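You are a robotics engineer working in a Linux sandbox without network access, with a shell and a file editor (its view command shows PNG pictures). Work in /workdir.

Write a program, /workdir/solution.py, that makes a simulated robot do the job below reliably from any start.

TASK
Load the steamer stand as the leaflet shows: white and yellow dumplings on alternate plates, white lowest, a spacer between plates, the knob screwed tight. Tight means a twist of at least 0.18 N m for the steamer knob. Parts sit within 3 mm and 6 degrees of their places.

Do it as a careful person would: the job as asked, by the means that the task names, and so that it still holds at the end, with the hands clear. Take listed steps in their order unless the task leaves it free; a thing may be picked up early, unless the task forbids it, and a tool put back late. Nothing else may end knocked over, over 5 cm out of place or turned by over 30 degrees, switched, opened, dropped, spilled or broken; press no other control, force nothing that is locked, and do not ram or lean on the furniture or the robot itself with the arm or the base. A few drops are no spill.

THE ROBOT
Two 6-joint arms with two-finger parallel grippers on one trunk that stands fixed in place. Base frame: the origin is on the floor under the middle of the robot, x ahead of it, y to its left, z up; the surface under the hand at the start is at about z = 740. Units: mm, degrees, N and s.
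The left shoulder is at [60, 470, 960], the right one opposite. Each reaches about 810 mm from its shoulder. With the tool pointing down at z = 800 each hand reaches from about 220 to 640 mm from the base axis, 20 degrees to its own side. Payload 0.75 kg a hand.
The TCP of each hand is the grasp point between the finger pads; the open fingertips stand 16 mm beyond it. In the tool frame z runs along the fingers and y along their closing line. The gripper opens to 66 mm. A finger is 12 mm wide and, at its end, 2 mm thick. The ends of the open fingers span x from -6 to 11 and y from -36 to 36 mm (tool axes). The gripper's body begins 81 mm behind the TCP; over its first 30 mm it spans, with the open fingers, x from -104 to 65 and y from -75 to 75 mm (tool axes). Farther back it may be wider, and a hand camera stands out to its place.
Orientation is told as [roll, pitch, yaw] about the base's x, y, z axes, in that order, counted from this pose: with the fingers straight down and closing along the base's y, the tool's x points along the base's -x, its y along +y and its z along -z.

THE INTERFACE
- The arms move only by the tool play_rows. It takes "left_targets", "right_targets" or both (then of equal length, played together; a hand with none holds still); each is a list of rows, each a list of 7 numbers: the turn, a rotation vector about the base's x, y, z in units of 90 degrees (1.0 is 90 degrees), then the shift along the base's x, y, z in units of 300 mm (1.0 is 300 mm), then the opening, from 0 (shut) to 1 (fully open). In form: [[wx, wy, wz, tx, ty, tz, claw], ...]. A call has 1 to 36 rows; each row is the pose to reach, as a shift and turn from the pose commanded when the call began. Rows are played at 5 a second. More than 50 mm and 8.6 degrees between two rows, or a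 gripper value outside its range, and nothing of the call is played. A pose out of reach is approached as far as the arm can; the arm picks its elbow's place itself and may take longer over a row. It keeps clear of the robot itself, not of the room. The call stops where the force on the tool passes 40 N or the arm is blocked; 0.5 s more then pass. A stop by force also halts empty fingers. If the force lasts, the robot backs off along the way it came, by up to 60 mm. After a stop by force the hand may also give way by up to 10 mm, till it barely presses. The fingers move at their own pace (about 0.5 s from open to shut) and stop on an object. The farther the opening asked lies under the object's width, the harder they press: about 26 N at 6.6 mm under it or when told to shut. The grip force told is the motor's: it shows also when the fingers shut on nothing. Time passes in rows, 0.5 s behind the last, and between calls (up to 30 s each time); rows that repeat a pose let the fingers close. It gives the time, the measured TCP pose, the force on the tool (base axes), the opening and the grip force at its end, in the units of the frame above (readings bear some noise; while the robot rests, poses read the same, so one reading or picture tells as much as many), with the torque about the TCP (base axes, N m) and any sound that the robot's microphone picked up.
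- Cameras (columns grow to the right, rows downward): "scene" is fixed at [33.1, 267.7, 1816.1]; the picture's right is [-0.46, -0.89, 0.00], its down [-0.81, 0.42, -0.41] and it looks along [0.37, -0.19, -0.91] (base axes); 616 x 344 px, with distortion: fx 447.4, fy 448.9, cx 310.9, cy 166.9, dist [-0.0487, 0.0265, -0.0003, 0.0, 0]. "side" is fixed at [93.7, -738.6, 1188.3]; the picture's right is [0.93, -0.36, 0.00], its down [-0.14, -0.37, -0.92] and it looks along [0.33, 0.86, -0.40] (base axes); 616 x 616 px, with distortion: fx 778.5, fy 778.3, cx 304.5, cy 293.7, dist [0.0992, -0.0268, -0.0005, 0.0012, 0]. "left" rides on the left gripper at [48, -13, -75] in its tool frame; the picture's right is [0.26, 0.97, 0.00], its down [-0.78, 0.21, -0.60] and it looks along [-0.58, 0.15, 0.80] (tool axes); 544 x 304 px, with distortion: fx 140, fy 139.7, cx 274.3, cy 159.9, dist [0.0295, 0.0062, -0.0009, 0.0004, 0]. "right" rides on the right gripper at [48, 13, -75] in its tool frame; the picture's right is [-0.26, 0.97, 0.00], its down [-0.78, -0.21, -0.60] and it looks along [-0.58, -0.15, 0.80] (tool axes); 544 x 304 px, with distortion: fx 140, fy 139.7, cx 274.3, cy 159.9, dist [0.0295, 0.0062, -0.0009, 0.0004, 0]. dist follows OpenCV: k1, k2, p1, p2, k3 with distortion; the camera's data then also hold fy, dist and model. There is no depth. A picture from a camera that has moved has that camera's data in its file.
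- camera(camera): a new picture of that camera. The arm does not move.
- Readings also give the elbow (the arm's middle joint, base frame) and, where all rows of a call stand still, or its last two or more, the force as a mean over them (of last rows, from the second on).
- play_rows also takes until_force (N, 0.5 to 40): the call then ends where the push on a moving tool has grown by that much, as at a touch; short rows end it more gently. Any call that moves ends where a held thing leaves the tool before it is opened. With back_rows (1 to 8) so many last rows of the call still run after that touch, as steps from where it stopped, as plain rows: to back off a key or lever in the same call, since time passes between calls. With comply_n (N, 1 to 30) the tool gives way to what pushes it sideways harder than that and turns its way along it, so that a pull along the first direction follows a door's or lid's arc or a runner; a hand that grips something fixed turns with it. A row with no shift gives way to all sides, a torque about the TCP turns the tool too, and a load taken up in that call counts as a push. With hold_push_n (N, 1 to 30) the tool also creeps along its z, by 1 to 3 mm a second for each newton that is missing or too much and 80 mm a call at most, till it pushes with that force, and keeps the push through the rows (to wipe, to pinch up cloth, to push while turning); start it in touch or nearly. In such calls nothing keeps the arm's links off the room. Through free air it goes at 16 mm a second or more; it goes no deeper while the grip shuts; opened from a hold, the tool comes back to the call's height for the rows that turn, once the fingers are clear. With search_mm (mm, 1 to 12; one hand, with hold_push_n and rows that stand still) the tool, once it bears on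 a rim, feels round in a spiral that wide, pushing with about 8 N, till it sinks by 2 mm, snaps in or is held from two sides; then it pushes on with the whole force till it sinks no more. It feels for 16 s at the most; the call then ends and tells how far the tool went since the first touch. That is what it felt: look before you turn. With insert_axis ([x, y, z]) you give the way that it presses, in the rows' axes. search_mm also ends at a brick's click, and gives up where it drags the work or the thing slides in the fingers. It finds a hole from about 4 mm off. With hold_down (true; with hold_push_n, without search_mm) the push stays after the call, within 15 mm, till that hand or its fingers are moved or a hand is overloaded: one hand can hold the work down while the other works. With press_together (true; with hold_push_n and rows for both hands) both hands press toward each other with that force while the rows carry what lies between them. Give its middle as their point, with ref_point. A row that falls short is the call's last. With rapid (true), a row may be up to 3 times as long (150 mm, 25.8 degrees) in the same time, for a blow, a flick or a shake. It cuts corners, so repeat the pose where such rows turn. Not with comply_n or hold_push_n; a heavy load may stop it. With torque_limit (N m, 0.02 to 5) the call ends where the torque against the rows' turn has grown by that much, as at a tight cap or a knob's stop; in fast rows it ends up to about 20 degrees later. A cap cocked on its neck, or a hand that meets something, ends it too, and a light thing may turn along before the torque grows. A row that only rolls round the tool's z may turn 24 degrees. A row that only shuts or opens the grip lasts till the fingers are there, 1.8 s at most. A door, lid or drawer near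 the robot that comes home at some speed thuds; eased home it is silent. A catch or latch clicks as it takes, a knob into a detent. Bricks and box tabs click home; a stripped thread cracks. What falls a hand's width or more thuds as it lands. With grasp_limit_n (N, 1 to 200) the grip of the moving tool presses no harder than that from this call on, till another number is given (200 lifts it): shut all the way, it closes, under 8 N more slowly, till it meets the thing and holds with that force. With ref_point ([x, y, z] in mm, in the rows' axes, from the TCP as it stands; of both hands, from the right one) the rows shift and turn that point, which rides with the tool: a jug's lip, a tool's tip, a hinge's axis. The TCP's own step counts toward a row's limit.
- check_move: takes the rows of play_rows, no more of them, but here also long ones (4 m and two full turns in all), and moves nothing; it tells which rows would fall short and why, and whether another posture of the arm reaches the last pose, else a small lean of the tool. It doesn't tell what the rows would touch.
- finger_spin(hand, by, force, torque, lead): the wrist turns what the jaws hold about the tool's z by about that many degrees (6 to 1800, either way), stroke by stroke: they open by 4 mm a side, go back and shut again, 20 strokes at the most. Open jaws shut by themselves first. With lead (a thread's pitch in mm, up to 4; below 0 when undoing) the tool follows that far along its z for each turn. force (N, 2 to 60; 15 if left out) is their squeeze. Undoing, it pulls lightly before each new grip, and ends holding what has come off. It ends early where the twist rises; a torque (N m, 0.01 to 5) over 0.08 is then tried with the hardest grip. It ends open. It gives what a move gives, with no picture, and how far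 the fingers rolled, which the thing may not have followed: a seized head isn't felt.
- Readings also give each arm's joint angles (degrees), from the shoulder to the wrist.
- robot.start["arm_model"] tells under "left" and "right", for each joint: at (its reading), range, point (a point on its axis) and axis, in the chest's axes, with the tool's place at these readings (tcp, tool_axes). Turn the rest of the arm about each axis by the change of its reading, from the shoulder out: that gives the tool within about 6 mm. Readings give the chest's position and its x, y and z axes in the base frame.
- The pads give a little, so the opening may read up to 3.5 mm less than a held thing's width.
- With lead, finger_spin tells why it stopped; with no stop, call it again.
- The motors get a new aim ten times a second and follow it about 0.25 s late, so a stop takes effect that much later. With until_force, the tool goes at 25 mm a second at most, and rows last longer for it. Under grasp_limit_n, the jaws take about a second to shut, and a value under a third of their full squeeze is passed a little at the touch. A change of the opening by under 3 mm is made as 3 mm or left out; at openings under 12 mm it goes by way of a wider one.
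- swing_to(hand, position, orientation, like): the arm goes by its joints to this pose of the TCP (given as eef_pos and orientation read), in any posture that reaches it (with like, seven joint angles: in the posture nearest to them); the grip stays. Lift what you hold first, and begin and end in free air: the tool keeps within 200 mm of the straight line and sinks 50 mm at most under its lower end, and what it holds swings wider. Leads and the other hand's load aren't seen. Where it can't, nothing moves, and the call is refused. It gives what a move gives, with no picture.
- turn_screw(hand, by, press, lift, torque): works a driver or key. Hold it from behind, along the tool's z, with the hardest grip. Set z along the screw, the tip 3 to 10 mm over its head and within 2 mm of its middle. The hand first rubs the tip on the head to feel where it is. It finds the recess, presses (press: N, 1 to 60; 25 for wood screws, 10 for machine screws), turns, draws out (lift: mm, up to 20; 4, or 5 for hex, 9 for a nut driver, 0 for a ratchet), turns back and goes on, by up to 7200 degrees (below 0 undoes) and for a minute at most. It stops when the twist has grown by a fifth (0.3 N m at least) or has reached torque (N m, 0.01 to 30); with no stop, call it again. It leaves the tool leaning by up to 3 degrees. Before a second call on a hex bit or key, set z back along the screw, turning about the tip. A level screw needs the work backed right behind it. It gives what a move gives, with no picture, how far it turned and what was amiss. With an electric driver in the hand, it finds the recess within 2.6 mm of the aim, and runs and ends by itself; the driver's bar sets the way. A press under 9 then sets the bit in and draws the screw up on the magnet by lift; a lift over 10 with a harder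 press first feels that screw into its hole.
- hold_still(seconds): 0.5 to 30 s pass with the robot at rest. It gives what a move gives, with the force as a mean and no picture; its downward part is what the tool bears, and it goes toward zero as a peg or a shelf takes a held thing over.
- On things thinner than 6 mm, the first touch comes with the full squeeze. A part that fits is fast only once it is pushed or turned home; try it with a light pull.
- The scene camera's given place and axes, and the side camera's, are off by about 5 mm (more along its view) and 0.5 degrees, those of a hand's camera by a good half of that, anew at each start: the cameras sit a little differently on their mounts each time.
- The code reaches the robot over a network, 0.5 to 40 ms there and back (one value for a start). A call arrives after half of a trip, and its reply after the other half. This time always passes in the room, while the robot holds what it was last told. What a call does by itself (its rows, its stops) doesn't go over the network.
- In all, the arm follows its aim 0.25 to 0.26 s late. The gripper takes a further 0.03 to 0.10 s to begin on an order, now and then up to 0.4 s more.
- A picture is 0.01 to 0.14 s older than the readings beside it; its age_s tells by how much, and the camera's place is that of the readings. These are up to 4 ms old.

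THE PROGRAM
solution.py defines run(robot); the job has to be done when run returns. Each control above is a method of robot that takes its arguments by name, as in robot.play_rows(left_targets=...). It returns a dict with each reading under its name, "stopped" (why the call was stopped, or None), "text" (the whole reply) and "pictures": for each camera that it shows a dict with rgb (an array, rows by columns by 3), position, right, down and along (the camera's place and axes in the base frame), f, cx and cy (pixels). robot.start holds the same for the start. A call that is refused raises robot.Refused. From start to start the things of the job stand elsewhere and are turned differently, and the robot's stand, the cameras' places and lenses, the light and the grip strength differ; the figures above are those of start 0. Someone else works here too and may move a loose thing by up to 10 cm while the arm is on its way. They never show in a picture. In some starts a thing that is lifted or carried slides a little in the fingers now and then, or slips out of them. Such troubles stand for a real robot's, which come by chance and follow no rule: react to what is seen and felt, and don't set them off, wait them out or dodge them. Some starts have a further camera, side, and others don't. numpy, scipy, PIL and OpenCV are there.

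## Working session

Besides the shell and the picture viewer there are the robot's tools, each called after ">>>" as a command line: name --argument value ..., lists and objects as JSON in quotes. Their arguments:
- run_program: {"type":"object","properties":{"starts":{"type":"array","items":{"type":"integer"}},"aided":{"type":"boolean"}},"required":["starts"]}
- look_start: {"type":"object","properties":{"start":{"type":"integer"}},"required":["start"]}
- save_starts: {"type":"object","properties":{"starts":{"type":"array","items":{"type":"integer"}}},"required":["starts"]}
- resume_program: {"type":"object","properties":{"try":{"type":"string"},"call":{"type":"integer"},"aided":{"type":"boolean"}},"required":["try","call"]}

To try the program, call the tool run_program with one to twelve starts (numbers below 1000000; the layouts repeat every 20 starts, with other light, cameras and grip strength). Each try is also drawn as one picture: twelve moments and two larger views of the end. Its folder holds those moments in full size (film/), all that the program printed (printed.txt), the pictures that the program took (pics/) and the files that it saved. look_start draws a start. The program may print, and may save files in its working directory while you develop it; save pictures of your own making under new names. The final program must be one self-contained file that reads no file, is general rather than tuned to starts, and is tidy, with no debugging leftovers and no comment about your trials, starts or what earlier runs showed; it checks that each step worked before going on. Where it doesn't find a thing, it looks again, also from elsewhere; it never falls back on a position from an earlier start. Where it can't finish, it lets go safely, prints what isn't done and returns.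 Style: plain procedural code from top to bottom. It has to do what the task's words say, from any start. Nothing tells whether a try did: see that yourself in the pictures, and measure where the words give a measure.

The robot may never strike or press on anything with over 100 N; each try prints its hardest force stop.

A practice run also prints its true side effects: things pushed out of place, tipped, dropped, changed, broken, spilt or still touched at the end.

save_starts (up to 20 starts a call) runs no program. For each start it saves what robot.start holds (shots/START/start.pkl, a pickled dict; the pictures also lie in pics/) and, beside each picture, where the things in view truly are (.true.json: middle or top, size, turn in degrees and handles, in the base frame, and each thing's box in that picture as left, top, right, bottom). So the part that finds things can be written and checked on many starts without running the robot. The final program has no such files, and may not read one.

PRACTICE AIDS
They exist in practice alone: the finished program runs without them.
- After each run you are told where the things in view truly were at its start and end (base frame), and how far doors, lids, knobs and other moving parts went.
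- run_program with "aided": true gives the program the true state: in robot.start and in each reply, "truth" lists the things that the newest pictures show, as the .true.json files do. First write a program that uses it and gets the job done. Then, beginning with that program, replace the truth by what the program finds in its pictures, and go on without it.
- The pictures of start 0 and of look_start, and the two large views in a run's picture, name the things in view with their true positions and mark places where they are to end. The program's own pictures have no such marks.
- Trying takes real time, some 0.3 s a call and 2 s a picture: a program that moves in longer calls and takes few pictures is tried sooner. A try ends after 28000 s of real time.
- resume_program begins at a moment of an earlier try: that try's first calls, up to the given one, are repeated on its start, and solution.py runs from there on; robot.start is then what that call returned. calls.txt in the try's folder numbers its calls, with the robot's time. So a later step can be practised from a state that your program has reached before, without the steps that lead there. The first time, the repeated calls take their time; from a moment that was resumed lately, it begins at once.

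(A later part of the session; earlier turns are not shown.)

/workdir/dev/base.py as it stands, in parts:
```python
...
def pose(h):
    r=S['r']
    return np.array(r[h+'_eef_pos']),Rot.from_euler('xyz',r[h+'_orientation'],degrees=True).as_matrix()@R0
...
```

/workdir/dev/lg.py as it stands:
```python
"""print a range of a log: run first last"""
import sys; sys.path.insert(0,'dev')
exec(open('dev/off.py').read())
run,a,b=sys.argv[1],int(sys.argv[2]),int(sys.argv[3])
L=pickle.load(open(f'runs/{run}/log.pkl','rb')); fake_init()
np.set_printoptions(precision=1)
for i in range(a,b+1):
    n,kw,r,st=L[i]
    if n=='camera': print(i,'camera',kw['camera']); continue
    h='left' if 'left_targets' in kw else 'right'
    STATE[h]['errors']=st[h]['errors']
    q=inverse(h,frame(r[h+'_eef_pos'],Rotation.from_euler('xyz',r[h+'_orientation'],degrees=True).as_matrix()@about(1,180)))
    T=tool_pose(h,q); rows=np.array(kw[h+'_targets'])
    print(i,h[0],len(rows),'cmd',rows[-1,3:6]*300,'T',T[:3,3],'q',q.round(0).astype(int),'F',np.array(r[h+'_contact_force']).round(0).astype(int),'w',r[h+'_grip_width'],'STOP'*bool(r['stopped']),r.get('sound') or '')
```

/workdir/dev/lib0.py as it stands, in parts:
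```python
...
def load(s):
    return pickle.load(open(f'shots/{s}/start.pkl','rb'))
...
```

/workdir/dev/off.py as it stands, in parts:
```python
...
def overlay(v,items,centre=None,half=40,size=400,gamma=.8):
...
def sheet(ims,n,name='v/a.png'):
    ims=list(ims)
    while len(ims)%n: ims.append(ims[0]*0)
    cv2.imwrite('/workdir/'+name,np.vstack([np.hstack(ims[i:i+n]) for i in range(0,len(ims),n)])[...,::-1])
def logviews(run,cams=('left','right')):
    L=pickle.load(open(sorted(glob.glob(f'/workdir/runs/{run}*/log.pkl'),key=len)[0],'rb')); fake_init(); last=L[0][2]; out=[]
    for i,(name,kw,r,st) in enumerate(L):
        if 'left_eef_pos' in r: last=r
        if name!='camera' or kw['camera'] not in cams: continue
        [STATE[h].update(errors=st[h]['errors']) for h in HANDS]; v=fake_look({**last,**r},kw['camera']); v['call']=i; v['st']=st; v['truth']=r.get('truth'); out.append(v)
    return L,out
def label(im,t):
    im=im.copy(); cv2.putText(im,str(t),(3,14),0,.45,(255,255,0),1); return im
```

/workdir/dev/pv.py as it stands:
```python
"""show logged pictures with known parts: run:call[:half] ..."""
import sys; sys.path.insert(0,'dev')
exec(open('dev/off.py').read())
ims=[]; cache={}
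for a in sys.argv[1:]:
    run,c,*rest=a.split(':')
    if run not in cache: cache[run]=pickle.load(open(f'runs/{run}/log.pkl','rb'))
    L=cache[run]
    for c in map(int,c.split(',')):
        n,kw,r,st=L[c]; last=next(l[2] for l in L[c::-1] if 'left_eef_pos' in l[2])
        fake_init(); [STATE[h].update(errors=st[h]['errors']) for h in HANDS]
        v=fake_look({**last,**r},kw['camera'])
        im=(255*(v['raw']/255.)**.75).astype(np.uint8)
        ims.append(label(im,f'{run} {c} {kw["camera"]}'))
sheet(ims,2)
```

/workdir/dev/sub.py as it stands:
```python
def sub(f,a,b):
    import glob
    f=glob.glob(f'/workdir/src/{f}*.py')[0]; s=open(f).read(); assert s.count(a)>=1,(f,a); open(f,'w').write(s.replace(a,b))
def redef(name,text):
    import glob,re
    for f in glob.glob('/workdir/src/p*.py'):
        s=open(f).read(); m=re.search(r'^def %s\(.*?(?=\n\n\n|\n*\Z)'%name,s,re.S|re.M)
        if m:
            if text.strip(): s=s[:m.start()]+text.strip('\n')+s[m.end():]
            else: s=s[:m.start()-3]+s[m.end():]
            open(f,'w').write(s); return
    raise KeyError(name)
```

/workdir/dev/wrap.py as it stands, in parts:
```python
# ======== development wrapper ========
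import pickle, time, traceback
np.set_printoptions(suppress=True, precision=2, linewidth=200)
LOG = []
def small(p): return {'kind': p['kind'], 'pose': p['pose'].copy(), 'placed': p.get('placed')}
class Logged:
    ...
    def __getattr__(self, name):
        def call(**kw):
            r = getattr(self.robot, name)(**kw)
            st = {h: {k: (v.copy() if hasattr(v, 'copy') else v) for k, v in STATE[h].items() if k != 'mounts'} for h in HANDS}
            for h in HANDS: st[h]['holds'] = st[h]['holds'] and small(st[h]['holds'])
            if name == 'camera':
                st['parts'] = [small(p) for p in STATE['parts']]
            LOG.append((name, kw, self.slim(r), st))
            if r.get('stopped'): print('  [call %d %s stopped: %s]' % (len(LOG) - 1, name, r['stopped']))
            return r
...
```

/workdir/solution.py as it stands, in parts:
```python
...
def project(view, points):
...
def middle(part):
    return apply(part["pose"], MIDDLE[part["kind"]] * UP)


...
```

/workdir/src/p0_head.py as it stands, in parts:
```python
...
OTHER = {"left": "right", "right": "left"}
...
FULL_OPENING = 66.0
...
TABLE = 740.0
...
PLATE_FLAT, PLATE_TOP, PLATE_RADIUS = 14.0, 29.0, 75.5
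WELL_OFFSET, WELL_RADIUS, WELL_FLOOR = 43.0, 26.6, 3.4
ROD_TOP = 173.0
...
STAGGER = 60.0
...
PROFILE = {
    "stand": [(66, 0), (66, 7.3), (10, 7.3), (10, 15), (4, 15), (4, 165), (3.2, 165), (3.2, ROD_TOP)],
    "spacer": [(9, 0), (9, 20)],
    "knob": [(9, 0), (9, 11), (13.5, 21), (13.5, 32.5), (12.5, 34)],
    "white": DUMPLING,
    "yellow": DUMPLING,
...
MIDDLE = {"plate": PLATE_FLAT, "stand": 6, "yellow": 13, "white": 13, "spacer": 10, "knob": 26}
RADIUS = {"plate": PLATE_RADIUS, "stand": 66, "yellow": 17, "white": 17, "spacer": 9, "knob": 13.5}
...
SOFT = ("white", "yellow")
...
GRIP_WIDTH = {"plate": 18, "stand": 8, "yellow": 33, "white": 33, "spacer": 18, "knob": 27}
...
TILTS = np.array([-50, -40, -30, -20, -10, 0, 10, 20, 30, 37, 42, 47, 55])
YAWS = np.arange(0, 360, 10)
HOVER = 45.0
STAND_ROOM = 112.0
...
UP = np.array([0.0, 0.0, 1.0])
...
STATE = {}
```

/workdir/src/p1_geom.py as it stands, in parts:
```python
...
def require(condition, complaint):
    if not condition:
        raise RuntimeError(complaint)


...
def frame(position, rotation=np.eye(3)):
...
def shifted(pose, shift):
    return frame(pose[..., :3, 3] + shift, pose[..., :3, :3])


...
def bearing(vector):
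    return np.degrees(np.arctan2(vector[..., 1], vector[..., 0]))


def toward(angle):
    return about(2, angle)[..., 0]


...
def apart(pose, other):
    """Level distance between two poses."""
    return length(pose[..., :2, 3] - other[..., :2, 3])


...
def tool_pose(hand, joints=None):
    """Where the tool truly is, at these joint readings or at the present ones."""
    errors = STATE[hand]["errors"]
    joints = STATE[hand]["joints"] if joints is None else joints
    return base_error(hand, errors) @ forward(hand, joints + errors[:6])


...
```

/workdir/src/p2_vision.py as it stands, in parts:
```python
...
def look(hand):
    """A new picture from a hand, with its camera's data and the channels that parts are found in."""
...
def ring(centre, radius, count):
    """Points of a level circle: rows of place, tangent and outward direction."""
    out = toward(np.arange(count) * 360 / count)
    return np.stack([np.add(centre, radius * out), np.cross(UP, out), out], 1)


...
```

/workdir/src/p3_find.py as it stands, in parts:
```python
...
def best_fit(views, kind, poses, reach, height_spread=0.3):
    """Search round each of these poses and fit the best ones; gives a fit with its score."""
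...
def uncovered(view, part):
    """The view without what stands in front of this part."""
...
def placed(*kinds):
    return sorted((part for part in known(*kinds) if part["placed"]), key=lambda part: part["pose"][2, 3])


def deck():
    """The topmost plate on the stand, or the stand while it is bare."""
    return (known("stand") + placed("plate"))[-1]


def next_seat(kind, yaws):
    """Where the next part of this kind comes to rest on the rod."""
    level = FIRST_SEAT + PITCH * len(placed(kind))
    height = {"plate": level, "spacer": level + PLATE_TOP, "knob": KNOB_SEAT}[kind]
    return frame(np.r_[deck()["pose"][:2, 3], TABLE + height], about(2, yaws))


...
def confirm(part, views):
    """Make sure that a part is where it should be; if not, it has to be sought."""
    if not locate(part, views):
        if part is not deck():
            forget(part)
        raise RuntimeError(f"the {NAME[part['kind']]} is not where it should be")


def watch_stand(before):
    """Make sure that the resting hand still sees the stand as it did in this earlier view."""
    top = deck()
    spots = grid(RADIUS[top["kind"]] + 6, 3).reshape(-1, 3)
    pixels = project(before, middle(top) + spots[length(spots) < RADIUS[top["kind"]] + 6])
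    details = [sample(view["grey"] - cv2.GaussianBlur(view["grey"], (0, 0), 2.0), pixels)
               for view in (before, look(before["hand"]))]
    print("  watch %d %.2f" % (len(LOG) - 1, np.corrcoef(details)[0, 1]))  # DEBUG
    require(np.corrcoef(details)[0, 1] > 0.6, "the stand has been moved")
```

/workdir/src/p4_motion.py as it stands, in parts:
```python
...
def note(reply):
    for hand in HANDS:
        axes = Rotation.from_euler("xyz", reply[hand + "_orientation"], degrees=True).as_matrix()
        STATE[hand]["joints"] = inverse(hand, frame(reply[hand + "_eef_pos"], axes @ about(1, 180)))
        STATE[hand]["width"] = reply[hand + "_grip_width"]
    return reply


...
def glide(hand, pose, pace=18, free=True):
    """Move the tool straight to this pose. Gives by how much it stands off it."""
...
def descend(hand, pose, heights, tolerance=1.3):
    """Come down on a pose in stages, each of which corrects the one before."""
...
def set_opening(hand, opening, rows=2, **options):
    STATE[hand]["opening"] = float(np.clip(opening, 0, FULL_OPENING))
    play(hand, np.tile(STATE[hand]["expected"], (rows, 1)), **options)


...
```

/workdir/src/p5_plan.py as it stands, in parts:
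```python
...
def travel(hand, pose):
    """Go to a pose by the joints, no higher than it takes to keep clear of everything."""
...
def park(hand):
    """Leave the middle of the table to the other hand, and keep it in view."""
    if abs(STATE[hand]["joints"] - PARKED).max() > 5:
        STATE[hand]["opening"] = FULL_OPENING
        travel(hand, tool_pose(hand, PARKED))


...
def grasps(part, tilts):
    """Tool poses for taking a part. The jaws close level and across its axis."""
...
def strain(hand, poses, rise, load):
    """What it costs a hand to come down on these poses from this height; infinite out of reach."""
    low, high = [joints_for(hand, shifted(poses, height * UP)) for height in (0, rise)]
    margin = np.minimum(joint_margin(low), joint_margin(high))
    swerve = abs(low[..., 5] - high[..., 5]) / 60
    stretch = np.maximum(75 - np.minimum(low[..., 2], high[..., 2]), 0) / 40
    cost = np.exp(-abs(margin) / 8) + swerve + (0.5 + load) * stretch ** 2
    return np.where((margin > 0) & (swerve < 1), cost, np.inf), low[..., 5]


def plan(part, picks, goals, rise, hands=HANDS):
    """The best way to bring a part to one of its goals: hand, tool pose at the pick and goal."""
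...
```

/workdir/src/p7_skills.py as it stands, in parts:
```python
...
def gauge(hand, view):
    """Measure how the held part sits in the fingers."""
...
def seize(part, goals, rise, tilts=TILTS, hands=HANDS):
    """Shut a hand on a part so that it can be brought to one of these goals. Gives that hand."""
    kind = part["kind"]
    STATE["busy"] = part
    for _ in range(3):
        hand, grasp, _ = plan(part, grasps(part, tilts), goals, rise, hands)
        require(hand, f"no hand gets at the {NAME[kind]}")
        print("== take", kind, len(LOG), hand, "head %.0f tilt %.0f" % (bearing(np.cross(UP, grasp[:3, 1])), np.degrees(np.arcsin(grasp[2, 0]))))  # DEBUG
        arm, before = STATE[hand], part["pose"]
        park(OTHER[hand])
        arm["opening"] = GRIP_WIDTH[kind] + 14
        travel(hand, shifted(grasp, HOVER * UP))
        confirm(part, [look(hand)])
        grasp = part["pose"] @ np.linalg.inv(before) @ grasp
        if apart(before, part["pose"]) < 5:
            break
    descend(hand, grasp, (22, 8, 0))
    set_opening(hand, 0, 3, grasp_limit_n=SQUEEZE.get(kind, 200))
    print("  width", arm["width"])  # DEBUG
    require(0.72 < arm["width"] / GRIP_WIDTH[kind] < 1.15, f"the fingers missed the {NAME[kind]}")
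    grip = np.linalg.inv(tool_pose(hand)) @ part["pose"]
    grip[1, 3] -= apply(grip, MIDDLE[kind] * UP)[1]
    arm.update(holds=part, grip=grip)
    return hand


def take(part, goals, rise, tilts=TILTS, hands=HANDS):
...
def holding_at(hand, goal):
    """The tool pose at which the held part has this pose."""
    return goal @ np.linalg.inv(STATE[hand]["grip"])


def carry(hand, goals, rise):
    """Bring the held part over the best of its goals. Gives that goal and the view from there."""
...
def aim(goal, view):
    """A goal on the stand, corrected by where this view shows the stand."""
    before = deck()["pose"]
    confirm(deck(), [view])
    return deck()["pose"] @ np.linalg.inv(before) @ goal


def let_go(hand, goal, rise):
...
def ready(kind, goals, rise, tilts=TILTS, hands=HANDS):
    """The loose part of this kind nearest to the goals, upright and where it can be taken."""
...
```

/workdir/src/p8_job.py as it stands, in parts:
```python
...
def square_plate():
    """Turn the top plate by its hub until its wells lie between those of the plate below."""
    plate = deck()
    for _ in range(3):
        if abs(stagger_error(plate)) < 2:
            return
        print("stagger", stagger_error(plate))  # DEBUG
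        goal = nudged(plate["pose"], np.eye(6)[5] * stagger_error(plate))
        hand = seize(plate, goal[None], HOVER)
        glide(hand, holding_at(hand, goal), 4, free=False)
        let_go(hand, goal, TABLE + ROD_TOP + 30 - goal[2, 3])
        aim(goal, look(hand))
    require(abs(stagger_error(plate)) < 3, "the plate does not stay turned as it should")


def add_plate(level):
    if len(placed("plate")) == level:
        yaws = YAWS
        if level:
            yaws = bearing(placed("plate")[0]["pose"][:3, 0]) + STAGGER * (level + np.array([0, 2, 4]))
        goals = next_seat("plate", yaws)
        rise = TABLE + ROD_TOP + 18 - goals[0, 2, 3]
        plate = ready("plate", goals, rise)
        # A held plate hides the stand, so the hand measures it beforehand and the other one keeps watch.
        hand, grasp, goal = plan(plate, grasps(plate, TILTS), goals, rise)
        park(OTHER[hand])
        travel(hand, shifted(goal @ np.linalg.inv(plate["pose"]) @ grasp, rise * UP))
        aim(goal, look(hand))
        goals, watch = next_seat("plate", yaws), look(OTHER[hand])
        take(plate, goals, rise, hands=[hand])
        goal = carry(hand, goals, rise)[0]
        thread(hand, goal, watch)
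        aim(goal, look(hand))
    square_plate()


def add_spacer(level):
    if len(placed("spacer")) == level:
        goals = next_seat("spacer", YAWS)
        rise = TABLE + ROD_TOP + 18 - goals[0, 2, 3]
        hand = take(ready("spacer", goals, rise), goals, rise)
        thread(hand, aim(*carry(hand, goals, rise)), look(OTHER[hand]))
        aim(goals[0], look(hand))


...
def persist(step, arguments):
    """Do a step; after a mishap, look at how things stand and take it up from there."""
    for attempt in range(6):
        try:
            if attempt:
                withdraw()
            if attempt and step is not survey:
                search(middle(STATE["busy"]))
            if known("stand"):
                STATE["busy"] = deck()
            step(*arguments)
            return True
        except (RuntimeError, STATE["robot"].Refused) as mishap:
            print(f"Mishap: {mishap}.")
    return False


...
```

```bash
cd /workdir && grep -n "TIP_HEIGHT =\|PLATE_FLAT - \|(PLATE_RADIUS, PLATE_FLAT" runs/0{08,09,10,11,12}*/solution.py | cut -c1-220 | awk 'NR<14'; python3 - <<'E'
exec(open('dev/off.py').read())
L,V=logviews('018_start20'); ims=[]
for v in V:
    if v['hand']=='right' and v['call'] in (54,74,77,102,116,153):
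        p=[p for p in v['st']['parts'] if p['kind']=='stand'][0]
        ims.append(label(overlay(v,[],project(v,middle(p)),50,300),v['call']))
L,V=logviews('018_start23')
for v in V:
    if v['hand']=='right' and v['call'] in (123,):
        p=[p for p in v['st']['parts'] if p['kind']=='stand'][0]
        ims.append(label(overlay(v,[],project(v,middle(p)),50,300),v['call']))
    if v['call']==183: ims.append(overlay(v,[],np.array([272,150]),75,300))
sheet(ims,4)
E
```

```text
runs/008_start0/solution.py:317:        points = np.concatenate([ring((PLATE_FLAT - 0.8) * UP, PLATE_RADIUS, 36)]
runs/009_start0/solution.py:55:TIP_HEIGHT = {"plate": 16.5, "stand": 140, "yellow": 7, "white": 7, "spacer": 4, "knob": 14}
runs/009_start0/solution.py:333:        points = np.concatenate([ring((PLATE_FLAT - 0.8) * UP, PLATE_RADIUS, 36)]
runs/009_start0/solution.py:656:    profile = PROFILE.get(part["kind"], [(60, 5), (PLATE_RADIUS, PLATE_FLAT), (9, 0)])
runs/009_start0/solution.py:672:            profile = PROFILE.get(part["kind"], [(PLATE_RADIUS, PLATE_FLAT - 2.5), (9, PLATE_TOP)])
runs/010_start0/solution.py:55:TIP_HEIGHT = {"plate": 16.5, "stand": 140, "yellow": 7, "white": 7, "spacer": 4, "knob": 14}
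runs/010_start0/solution.py:333:        points = np.concatenate([ring((PLATE_FLAT - 0.8) * UP, PLATE_RADIUS, 36)]
runs/010_start0/solution.py:656:    profile = PROFILE.get(part["kind"], [(60, 5), (PLATE_RADIUS, PLATE_FLAT), (9, 0)])
runs/010_start0/solution.py:672:            profile = PROFILE.get(part["kind"], [(PLATE_RADIUS, PLATE_FLAT - 2.5), (9, PLATE_TOP)])
runs/011_start0/solution.py:55:TIP_HEIGHT = {"plate": 16.5, "stand": 140, "yellow": 7, "white": 7, "spacer": 4, "knob": 14}
runs/011_start0/solution.py:333:        points = np.concatenate([ring((PLATE_FLAT - 0.8) * UP, PLATE_RADIUS, 36)]
runs/011_start0/solution.py:656:    profile = PROFILE.get(part["kind"], [(60, 5), (PLATE_RADIUS, PLATE_FLAT), (9, 0)])
runs/011_start0/solution.py:672:            profile = PROFILE.get(part["kind"], [(PLATE_RADIUS, PLATE_FLAT - 2.5), (9, PLATE_TOP)])
```

View /workdir/v/a.png

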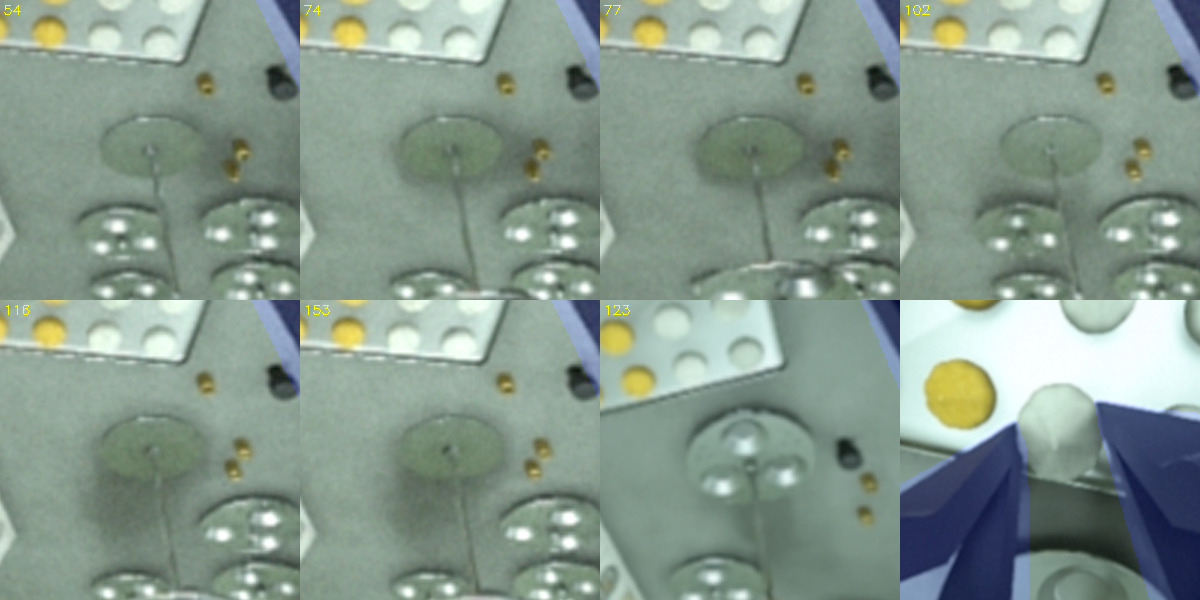

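```bash
cd /workdir && sed -n '/take plate/,/take white/p' runs/018_start23/trace.txt | grep -v watch | cut -c1-140; python3 dev/lg.py 018_start23 116 131 | cut -c1-130
```

```text
== take plate 74 left head 70 tilt 47
  locate 76 left plate [296.87 210.79 740.07] [ 0.2  -0.16] yaw 114.8 score 0.87 share 0.93
  width 17.6
  gauge 82 [ 0.06  0.05 -0.6 ] [ 4.3   0.14 -3.85] share 0.77 0.82 width 17.1
  gauge 86 [-3.78 -0.1   3.47] [ 1.17  0.51 -1.04] share 0.96 0.97 width 16.9
  in [ 0.36 -0.49 -0.45]
  in [ 0.7  -1.66  2.07]
  seat [0.5  0.42 0.52]
  locate 104 left plate [397.81 -62.32 749.29] [-0.73  0.43] yaw 30.1 score 0.88 share 0.95
== take spacer 105 left head -120 tilt 47
  locate 107 left spacer [302.91  32.88 739.87] [-0.03  0.56] yaw 0.0 score 0.81 share 0.83
  width 17.4
  gauge 113 [ 0.13 -0.06 -0.04] [ 0.04 -0.47  0.04] share 0.93 0.93 width 17.4
  gauge 117 [ 0.45 -0.5   0.19] [-0.04  0.39 -0.05] share 0.45 0.42 width 17.4
  locate 117 left plate [395.96 -64.57 749.3 ] [-1.84 -2.25] yaw 25.9 score 0.29 share 1.00
  in [ 1.69 -1.52  7.02]
  gauge 126 [ 0.11 -0.11  0.04] [-0.02  1.08 -0.02] share 0.52 0.52 width 17.4
  in [ 0.12 -1.85  7.07]
  gauge 135 [ 0.04 -0.15 -0.33] [ 0.   -0.01  0.  ] share 0.61 0.61 width 17.4
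  in [ 1.47 -0.36  6.1 ]
  gauge 144 [0.21 0.12 0.41] [0.02 0.73 0.02] share 0.50 0.50 width 17.4
  in [ 1.82 -1.22  7.15]
  gauge 153 [ 0.05 -0.12  0.03] [-0.01  0.88 -0.01] share 0.50 0.50 width 17.4
  in [ 0.64 -1.49  7.1 ]
  gauge 161 [-0.26  0.16  0.12] [ 0.   -0.56  0.  ] share 0.56 0.56 width 17.4
  in [1.56 0.3  0.84]
  in [1.8  0.48 2.44]
  seat [2.   1.19 1.2 ]
  locate 174 left plate [396.63 -62.67 749.28] [0.66 1.9 ] yaw 29.9 score 0.86 share 0.97
== take white 175 right head -60 tilt 20
116 l 3 cmd [-0.8  2.3 -7.4] T [397.4 -53.9 945.6] q [ 48  35  73  44  43 112] F [-5  5  1] w 17.4  
117 camera left
118 camera right
119 l 3 cmd [ 0.  -3.1 -0.8] T [395.8 -57.4 941.2] q [ 48  37  70  46  47 108] F [-13  12   0] w 17.4  
120 l 3 cmd [ -0.7   2.4 -11.8] T [395.5 -56.8 935.9] q [ 48  37  71  47  46 107] F [ 2 -2  4] w 17.4  
121 l 3 cmd [ 0.5 -0.   1.4] T [395.7 -54.9 933.6] q [ 48  37  71  46  46 107] F [-8  9  0] w 17.4  
122 l 3 cmd [ 1.4 -2.   2.7] T [396.3 -56.2 934.4] q [ 48  37  71  46  46 107] F [-8  9  0] w 17.4  
123 camera right
124 l 6 cmd [ -1.9   2.2 -17. ] T [397.7 -57.3 929.1] q [ 48  38  71  48  45 105] F [ 6 -7 11] w 17.4  
125 l 3 cmd [ 0.9 -1.2 53.8] T [396.5 -54.4 942.5] q [ 48  37  70  45  47 108] F [-2  3 -8] w 17.4  
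126 camera left
127 l 3 cmd [ -2.   -2.3 -28.3] T [397.3 -55.3 941.9] q [ 48  37  69  43  48 110] F [-14  15  -1] w 17.4  
128 l 3 cmd [ -1.7   1.  -11.6] T [397.2 -56.8 936.4] q [ 48  38  69  44  47 109] F [ 4 -2  5] w 17.4  
129 l 3 cmd [-0.6  0.2 24.9] T [396.7 -55.7 935. ] q [ 48  37  70  44  46 109] F [ 15 -18  -2] w 17.4  
130 l 3 cmd [ -0.5  -0.8 -15.7] T [395.1 -55.2 934.8] q [ 48  37  70  44  47 109] F [-12  12  -3] w 17.4  
131 l 3 cmd [ 2.2 -1.5 -6.5] T [396.1 -56.6 933.5] q [ 48  38  70  44  47 109] F [-13  15  -1] w 17.4  
```

```bash
cd /workdir && cat mk.sh; ls dev; grep -l search_mm runs/*/solution.py | head; python3 dev/pv.py 018_start23:73,104,117,174
```

```text
#!/bin/bash
cd /workdir; cat src/p*.py "$@" dev/wrap.py > solution.py; python -m pyflakes solution.py 2>/dev/null | head; python -c "import ast;ast.parse(open('solution.py').read())"
a1.pkl
a1.py
a2.pkl
a2.py
a3.py
a4.py
a5.py
a6.py
a7.py
b1.py
b2.py
b3.py
base.py
c1.py
c2.py
c3.py
c4.py
c5.py
c6.py
c7.py
cal0.py
cen1.pkl
cen10.pkl
cen11.pkl
cen17.pkl
cen2.pkl
cen4.pkl
cen6.pkl
cen9.pkl
d1.py
d2.py
d3.py
d4.py
d5.py
d6.py
d7.py
e1.py
e10.py
e2.py
e3.py
e4.py
e5.py
e6.py
e6lib.py
e7.py
e8.py
e9.py
err0.pkl
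err1.pkl
err10.pkl
err11.pkl
err17.pkl
err2.pkl
err4.pkl
err6.pkl
err9.pkl
lg.py
lib0.py
off.py
ok_left.npy
ok_right.npy
pv.py
sub.py
vis0.py
wrap.py
```

View /workdir/v/a.png

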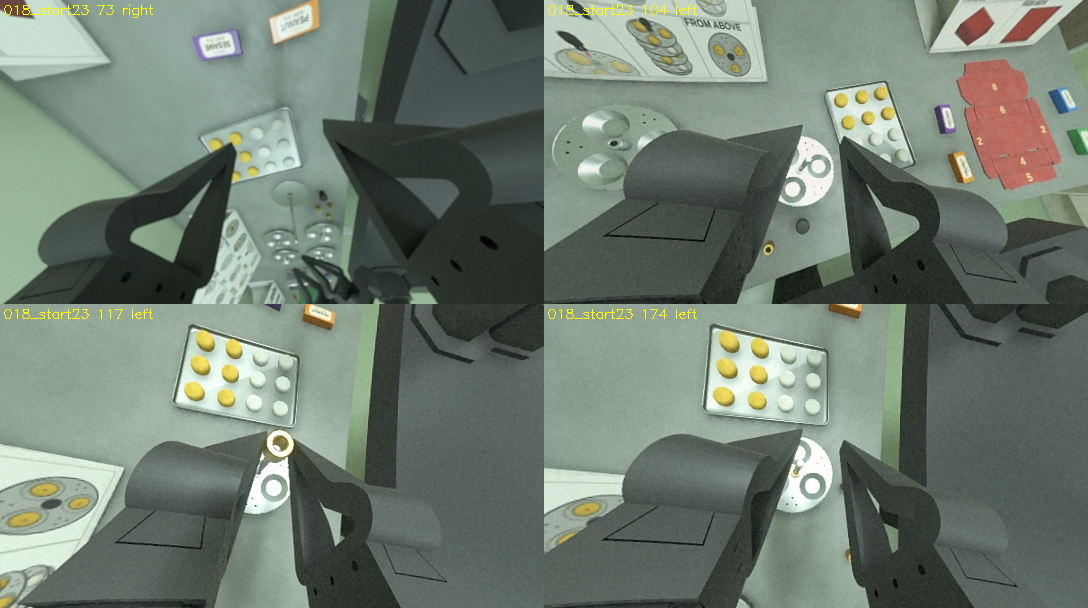

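```bash
cd /workdir && cat > dev/res.py <<'E'
"""res.py run call body.py : build a solution that resumes with the logged state at a camera call"""
import sys,pickle,base64,zlib,subprocess
run,c,body=sys.argv[1],int(sys.argv[2]),open(sys.argv[3]).read()
L=pickle.load(open(f'/workdir/runs/{run}/log.pkl','rb')); st=L[c][3]
if 'full' in st: full=st['full']
else:
    full={h:dict(st[h],mounts=[]) for h in ('left','right')}; full.update(parts=st['parts'],far=600,twists=[],screwed=0.)
    for h in ('left','right'):
        if full[h]['holds']: full[h]['holds']=min(full['parts'],key=lambda p:abs(p['pose']-full[h]['holds']['pose']).sum())
open('/tmp/x.py','w').write(f'''
import base64,zlib,pickle
def run(robot):
    STATE.clear(); STATE.update(pickle.loads(zlib.decompress(base64.b64decode({base64.b64encode(zlib.compress(pickle.dumps(full)))!r}))),robot=robot)
    body(robot)
'''+body)
subprocess.run(['/workdir/mk.sh','/tmp/x.py'])
E
python3 - <<'E'
s=open('dev/wrap.py').read()
s=s.replace("                st['parts'] = [small(p) for p in STATE['parts']]\n","                st['parts'] = [small(p) for p in STATE['parts']]\n                [p.pop('sightings', 0) for p in STATE['parts']]; st['full'] = copy.deepcopy({k: v for k, v in STATE.items() if k not in ('robot', 'watch')})\n").replace("import pickle,","import copy, pickle,")
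open('dev/wrap.py','w').write(s)
E
cat > /tmp/b.py <<'E'
def body(robot):
    import sys
    hand='left'; arm=STATE[hand]; P=tool_pose(hand)
    for aside in ([0,0,0],[2,5,0],[5,1,0],[1,1,0]):
        if any(aside): descend(hand,shifted(P,aside),(12,0),0.8)
        r=note(robot.play_rows(left_targets=[[0,0,0,0,0,0,0]]*3,hold_push_n=4,search_mm=4,insert_axis=[0,0,-1]))
        print(aside,tool_pose(hand)[:3,3]-P[:3,3],r['clock'],r['left_contact_force'],r['stopped'],r['text'][:260].split('clock')[0],file=sys.__stdout__)
        arm.update(expected=arm['joints'])
        gauge(hand,look(hand))
        print(glide(hand,shifted(tool_pose(hand),5*UP)),file=sys.__stdout__)
        print(glide(hand,shifted(P,[1,1,15])),file=sys.__stdout__)
E
python3 dev/res.py 018_start23 123 /tmp/b.py
```

```text
(no output)
```

>>> resume_program --try "018_start23" --call 123

```text
start 23: the program ran to its end; ended at 323 s after 30 calls; force stops 0; side effects: ds spacer1 is still touched; picture: runs/019_start23/film.png
truly, at the start (base frame, mm): steamer stand middle [459.0, 15.0, 826.0], turned -108.0 degrees; steamer plate middle [298.0, 212.0, 754.0], turned -95.0 degrees; white dumpling middle [381.0, -208.0, 759.0], turned 30.0 degrees; white dumpling middle [386.0, -268.0, 759.0], turned 56.0 degrees; white dumpling middle [390.0, -325.0, 759.0], turned -46.0 degrees; brass spacer middle [267.0, 94.0, 750.0], turned -78.0 degrees; steamer plate middle [498.0, 225.0, 754.0], turned -65.0 degrees; yellow dumpling middle [494.0, -199.0, 759.0], turned 8.0 degrees; yellow dumpling middle [499.0, -255.0, 759.0], turned -152.0 degrees; yellow dumpling middle [505.0, -314.0, 759.0], turned 128.0 degrees; brass spacer middle [305.0, 35.0, 750.0], turned -87.0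 degrees; steamer plate middle [308.0, 422.0, 754.0], turned -37.0 degrees; white dumpling middle [438.0, -204.0, 759.0], turned -117.0 degrees; white dumpling middle [442.0, -260.0, 759.0], turned 18.0 degrees; white dumpling middle [446.0, -318.0, 759.0], turned 57.0 degrees; brass spacer middle [262.0, 25.0, 750.0], turned -99.0 degrees
truly, at the end (base frame, mm): steamer stand middle [394.0, -59.0, 826.0], turned -120.0 degrees; steamer plate middle [393.0, -59.0, 763.0], turned 175.0 degrees; white dumpling middle [381.0, -208.0, 759.0], turned 30.0 degrees; white dumpling middle [386.0, -268.0, 759.0], turned 56.0 degrees; white dumpling middle [390.0, -325.0, 759.0], turned -46.0 degrees; brass spacer middle [267.0, 94.0, 750.0], turned -78.0 degrees; steamer plate middle [498.0, 225.0, 754.0], turned -65.0 degrees; yellow dumpling middle [494.0, -199.0, 759.0], turned 8.0 degrees; yellow dumpling middle [499.0, -255.0, 759.0], turned -152.0 degrees; yellow dumpling middle [505.0, -314.0, 759.0], turned 128.0 degrees; brass spacer middle [400.0, -62.0, 944.0], turned -60.0 degrees; steamer plate middle [308.0, 422.0, 754.0], turned -37.0 degrees; white dumpling middle [438.0, -204.0, 759.0], turned -117.0 degrees; white dumpling middle [442.0, -260.0, 759.0], turned 18.0 degrees; white dumpling middle [446.0, -318.0, 759.0], turned 57.0 degrees; brass spacer middle [262.0, 25.0, 750.0], turned -99.0 degrees
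[0, 0, 0] [  3.53  -2.2  -74.7 ] 271.0 [-1.4, 1.1, 5.3] None 
[-0.43  0.89 -5.72]
[-0.12  3.2  -1.1 ]
[2, 5, 0] [  2.13   1.6  -54.5 ] 291.0 [4.3, -4.5, 4.8] None 
[-0.52  0.79 -5.6 ]
[ -4.57   2.94 -18.19]
[5, 1, 0] [ 10.29  -1.18 -11.13] 306.0 [0.4, -1.7, 0.6] stopped in row 3 (left hand): it sank and bears again, or is held from two sides; the commanded pose is now the measured one 
[-0.13  0.59 -4.1 ]
[ 1.98  0.31 -1.08]
[1, 1, 0] [  9.22  -3.19 -11.24] 320.9 [1.7, -1.7, 1.3] stopped in row 3 (left hand): it sank and bears again, or is held from two sides; the commanded pose is now the measured one 
[0.02 1.02 6.17]
[ 0.7  -0.68  0.62]

calls 31 pics 4 cpu 1
```

```bash
cd /workdir && cat > dev/f1.py <<'E'
exec(open('dev/off.py').read())
PROFILE['rod']=[(4,135),(4,165),(3.2,165),(3.2,173)]; MIDDLE['rod']=170; RADIUS['rod']=4
ims=[]
for s in (20,21,23,24):
    L,V=logviews(f'018_start{s}'); n=0
    for v in V:
        st=v['st']; h=v['hand']
        if v['call']<50 or st[h]['holds']: continue
        STATE['parts']=st['parts']; STATE[h]['errors']=st[h]['errors']
        T=tool_pose(h,v['joints'])
        if apart(T,deck()['pose'])>25 or T[2,3]>975 or n>4: continue
        n+=1
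        d=deck(); f=best_fit([uncovered(v,d)],d['kind'],[d['pose']],5)
        g=frame(np.r_[f['pose'][:2,3],TABLE])
        r=best_fit([v],'rod',[g],3)
        print(s,v['call'],h,d['kind'],'%.2f'%f['score'],(r['pose']-g)[:3,3],'%.2f %.2f'%(r['score'],r['share']))
        ims.append(label(overlay(v,[('rod',r['pose'])],project(v,g[:3,3]+170*UP),18,240,1.2),f"{s} {v['call']}"))
sheet(ims,5)
E
python3 dev/f1.py
```

```text
20 53 left stand 0.54 [-2.35  0.77  0.  ] 0.34 0.64
20 101 left stand 0.54 [ 3.39  2.51 -0.01] 0.57 0.67
20 138 left stand 0.56 [ 2.85  2.33 -0.  ] 0.46 0.58
20 175 left stand 0.55 [ 2.14  1.84 -0.  ] 0.38 0.67
20 215 left stand 0.53 [ 1.9  1.5 -0. ] 0.25 0.61
21 74 right stand 0.66 [ 0.02 -1.78  0.  ] 0.63 0.64
21 88 right stand 0.61 [-0.29 -0.45  0.  ] 0.57 0.76
21 91 left stand 0.57 [-1.29  1.96  0.  ] 0.32 0.66
21 136 left plate 0.95 [ 0.34 -1.02  0.  ] 0.43 0.67
21 176 left plate 0.91 [ 0.06 -1.13 -0.  ] 0.31 0.67
23 54 right stand 0.65 [ 0.72 -0.1  -0.  ] 0.66 0.62
23 69 right stand 0.62 [ 0.76 -0.07 -0.  ] 0.60 0.68
23 72 left stand 0.58 [-2.11  2.41 -0.  ] 0.42 0.65
23 174 left plate 0.86 [0.03 0.48 0.  ] 0.25 0.73
24 54 right stand 0.51 [ 0.21 -0.44 -0.  ] 0.54 0.69
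24 71 right stand 0.63 [ 0.25 -0.97 -0.  ] 0.52 0.81
24 74 left stand 0.54 [-1.8   3.43 -0.  ] 0.48 0.47
24 126 right stand 0.66 [ 0.47 -0.67 -0.  ] 0.47 0.70
24 167 left stand 0.55 [ 0.66  2.58 -0.  ] 0.32 0.66
```

View /workdir/v/a.png

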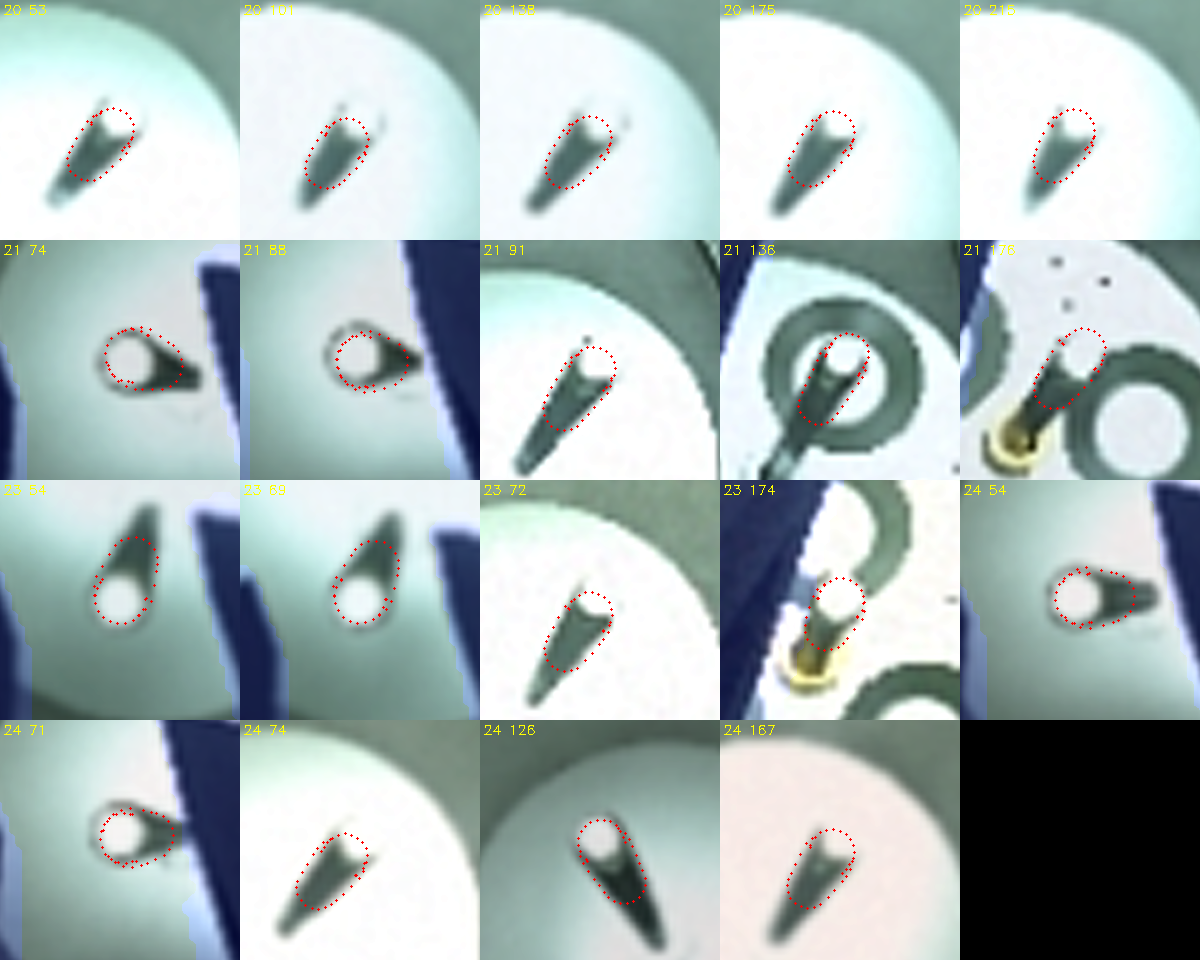

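```bash
cd /workdir && cat > /tmp/e.py <<'E'
import sys; sys.path.insert(0,'dev')
from sub import *
redef('watch_stand','''
def watch_stand(before):
    """Make sure that the resting hand still sees the stand where it did in this earlier view."""
    top = deck()
    rim = project(before, ring(middle(top), RADIUS[top["kind"]], 16)[:, 0])
    left, up, width, height = cv2.boundingRect(np.clip(rim, 0, None).astype(np.int32))
    then, now = [view["grey"] - cv2.GaussianBlur(view["grey"], (0, 0), 2.0)
                 for view in (before, look(before["hand"]))]
    near = np.pad(now, 12)[up:up + height + 24, left:left + width + 24]
    likeness = cv2.matchTemplate(near, then[up:up + height, left:left + width], cv2.TM_CCOEFF_NORMED)
    print("  watch %d %.2f %.2f" % (len(LOG) - 1, likeness[11:14, 11:14].max(), likeness.max()))  # DEBUG
    require(likeness[11:14, 11:14].max() >= max(likeness.max(), 0.25), "the stand has been moved")
''')
sub('p5','np.maximum(75 - np.minimum(low[..., 2], high[..., 2]), 0) / 40','np.maximum(90 - np.minimum(low[..., 2], high[..., 2]), 0) / 40')
sub('p5','(0.5 + load) * stretch','(1 + load) * stretch')
sub('p5','(PLATE_RADIUS, PLATE_FLAT - 2.5)','(PLATE_RADIUS, WELL_FLOOR + 4)')
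sub('p7','arm["opening"] = GRIP_WIDTH[kind] + 14','arm["opening"] = GRIP_WIDTH[kind] + (10 if kind in SOFT else 14)')
redef('thread','''
def feel_round(radius, count):
    """Level offsets to try one after the other: none at first, then ever wider ones."""
    return radius * np.linspace(0, 1, count)[:, None] ** 0.5 * toward(137.5 * np.arange(count))


def sinks(hand, pose):
    """Lower the tool gently to this pose. Tells whether it got there."""
    miss = glide(hand, pose, 4, free=False)
    print("  in", len(LOG) - 1, miss)  # DEBUG
    return miss[2] < 4


def enter(hand, mouth):
    """Ease the held part over the rod's thin end and then over the shoulder below that."""
    if not sinks(hand, shifted(mouth, -7 * UP)):
        return False
    for aside in feel_round(1.5, 5):
        if aside.any():
            glide(hand, shifted(mouth, aside - 4 * UP), 4, free=False)
        if sinks(hand, shifted(mouth, aside - 16 * UP)):
            return True
    return False


def thread(hand, goal, watch):
    """Lower the held part over the rod to its seat, feeling round for the rod if need be."""
    part = STATE[hand]["holds"]
    entry = TABLE + ROD_TOP - goal[2, 3]
    for aside in feel_round(3.5, 12):
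        mouth = holding_at(hand, shifted(goal, aside + entry * UP))
        descend(hand, mouth, (12, 5), 0.8)
        watch_stand(watch)
        if enter(hand, mouth):
            break
        glide(hand, shifted(mouth, 16 * UP))
        gauge(hand, look(hand))
    else:
        raise RuntimeError(f"the {part['kind']} does not go onto the rod")
    watch_stand(watch)
    place = holding_at(hand, goal)
    for height in np.linspace(entry - 16, 5, int(entry / 50) + 2)[1:] if entry > 25 else ():
        require(glide(hand, shifted(place, height * UP), 10)[2] < 6, f"the {part['kind']} jams on the rod")
    require(sinks(hand, place), f"the {part['kind']} does not reach its seat")
    part["placed"] = True
    let_go(hand, goal, entry + 30)


def inspect(hand):
    """A picture with the fingers out of the way, in which the stand is measured."""
    if STATE[hand]["width"] < FULL_OPENING - 3:
        set_opening(hand, FULL_OPENING)
    view = look(hand)
    confirm(deck(), [view])
    return view
''')
redef('add_plate','''
def put_on_rod(kind, yaws):
    """A held part hides the stand, so its hand measures that beforehand and the other keeps watch."""
    goals = next_seat(kind, yaws)
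    rise = TABLE + ROD_TOP + 18 - goals[0, 2, 3]
    part = ready(kind, goals, rise)
    hand, grasp, goal = plan(part, grasps(part, TILTS), goals, rise)
    require(hand, f"no hand gets at the {kind}")
    park(OTHER[hand])
    STATE[hand]["opening"] = FULL_OPENING
    travel(hand, shifted(goal @ np.linalg.inv(part["pose"]) @ grasp, rise * UP))
    inspect(hand)
    goals, watch = next_seat(kind, yaws), look(OTHER[hand])
    take(part, goals, rise, hands=[hand])
    thread(hand, carry(hand, goals, rise)[0], watch)
    inspect(hand)


def add_plate(level):
    if level == len(placed("plate")) == 0:
        put_on_rod("plate", YAWS)
    elif level == len(placed("plate")):
        put_on_rod("plate", bearing(placed("plate")[0]["pose"][:3, 0]) + STAGGER * (level + np.array([0, 2, 4])))
    square_plate()
''')
redef('add_spacer','''
def add_spacer(level):
    if len(placed("spacer")) == level:
        put_on_rod("spacer", YAWS)
''')
sub('p8','''        aim(goal, look(hand))
    require(abs(stagger''','''        inspect(hand)
    require(abs(stagger''')
E
python3 /tmp/e.py && sed -i 's/for attempt in range(6)/for attempt in range(ATTEMPTS)/' src/p8_job.py && sed -i 's/^HOVER = 45.0/ATTEMPTS = 3\nHOVER = 45.0/' src/p0_head.py && ./mk.sh
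```

```text
(no output)
```

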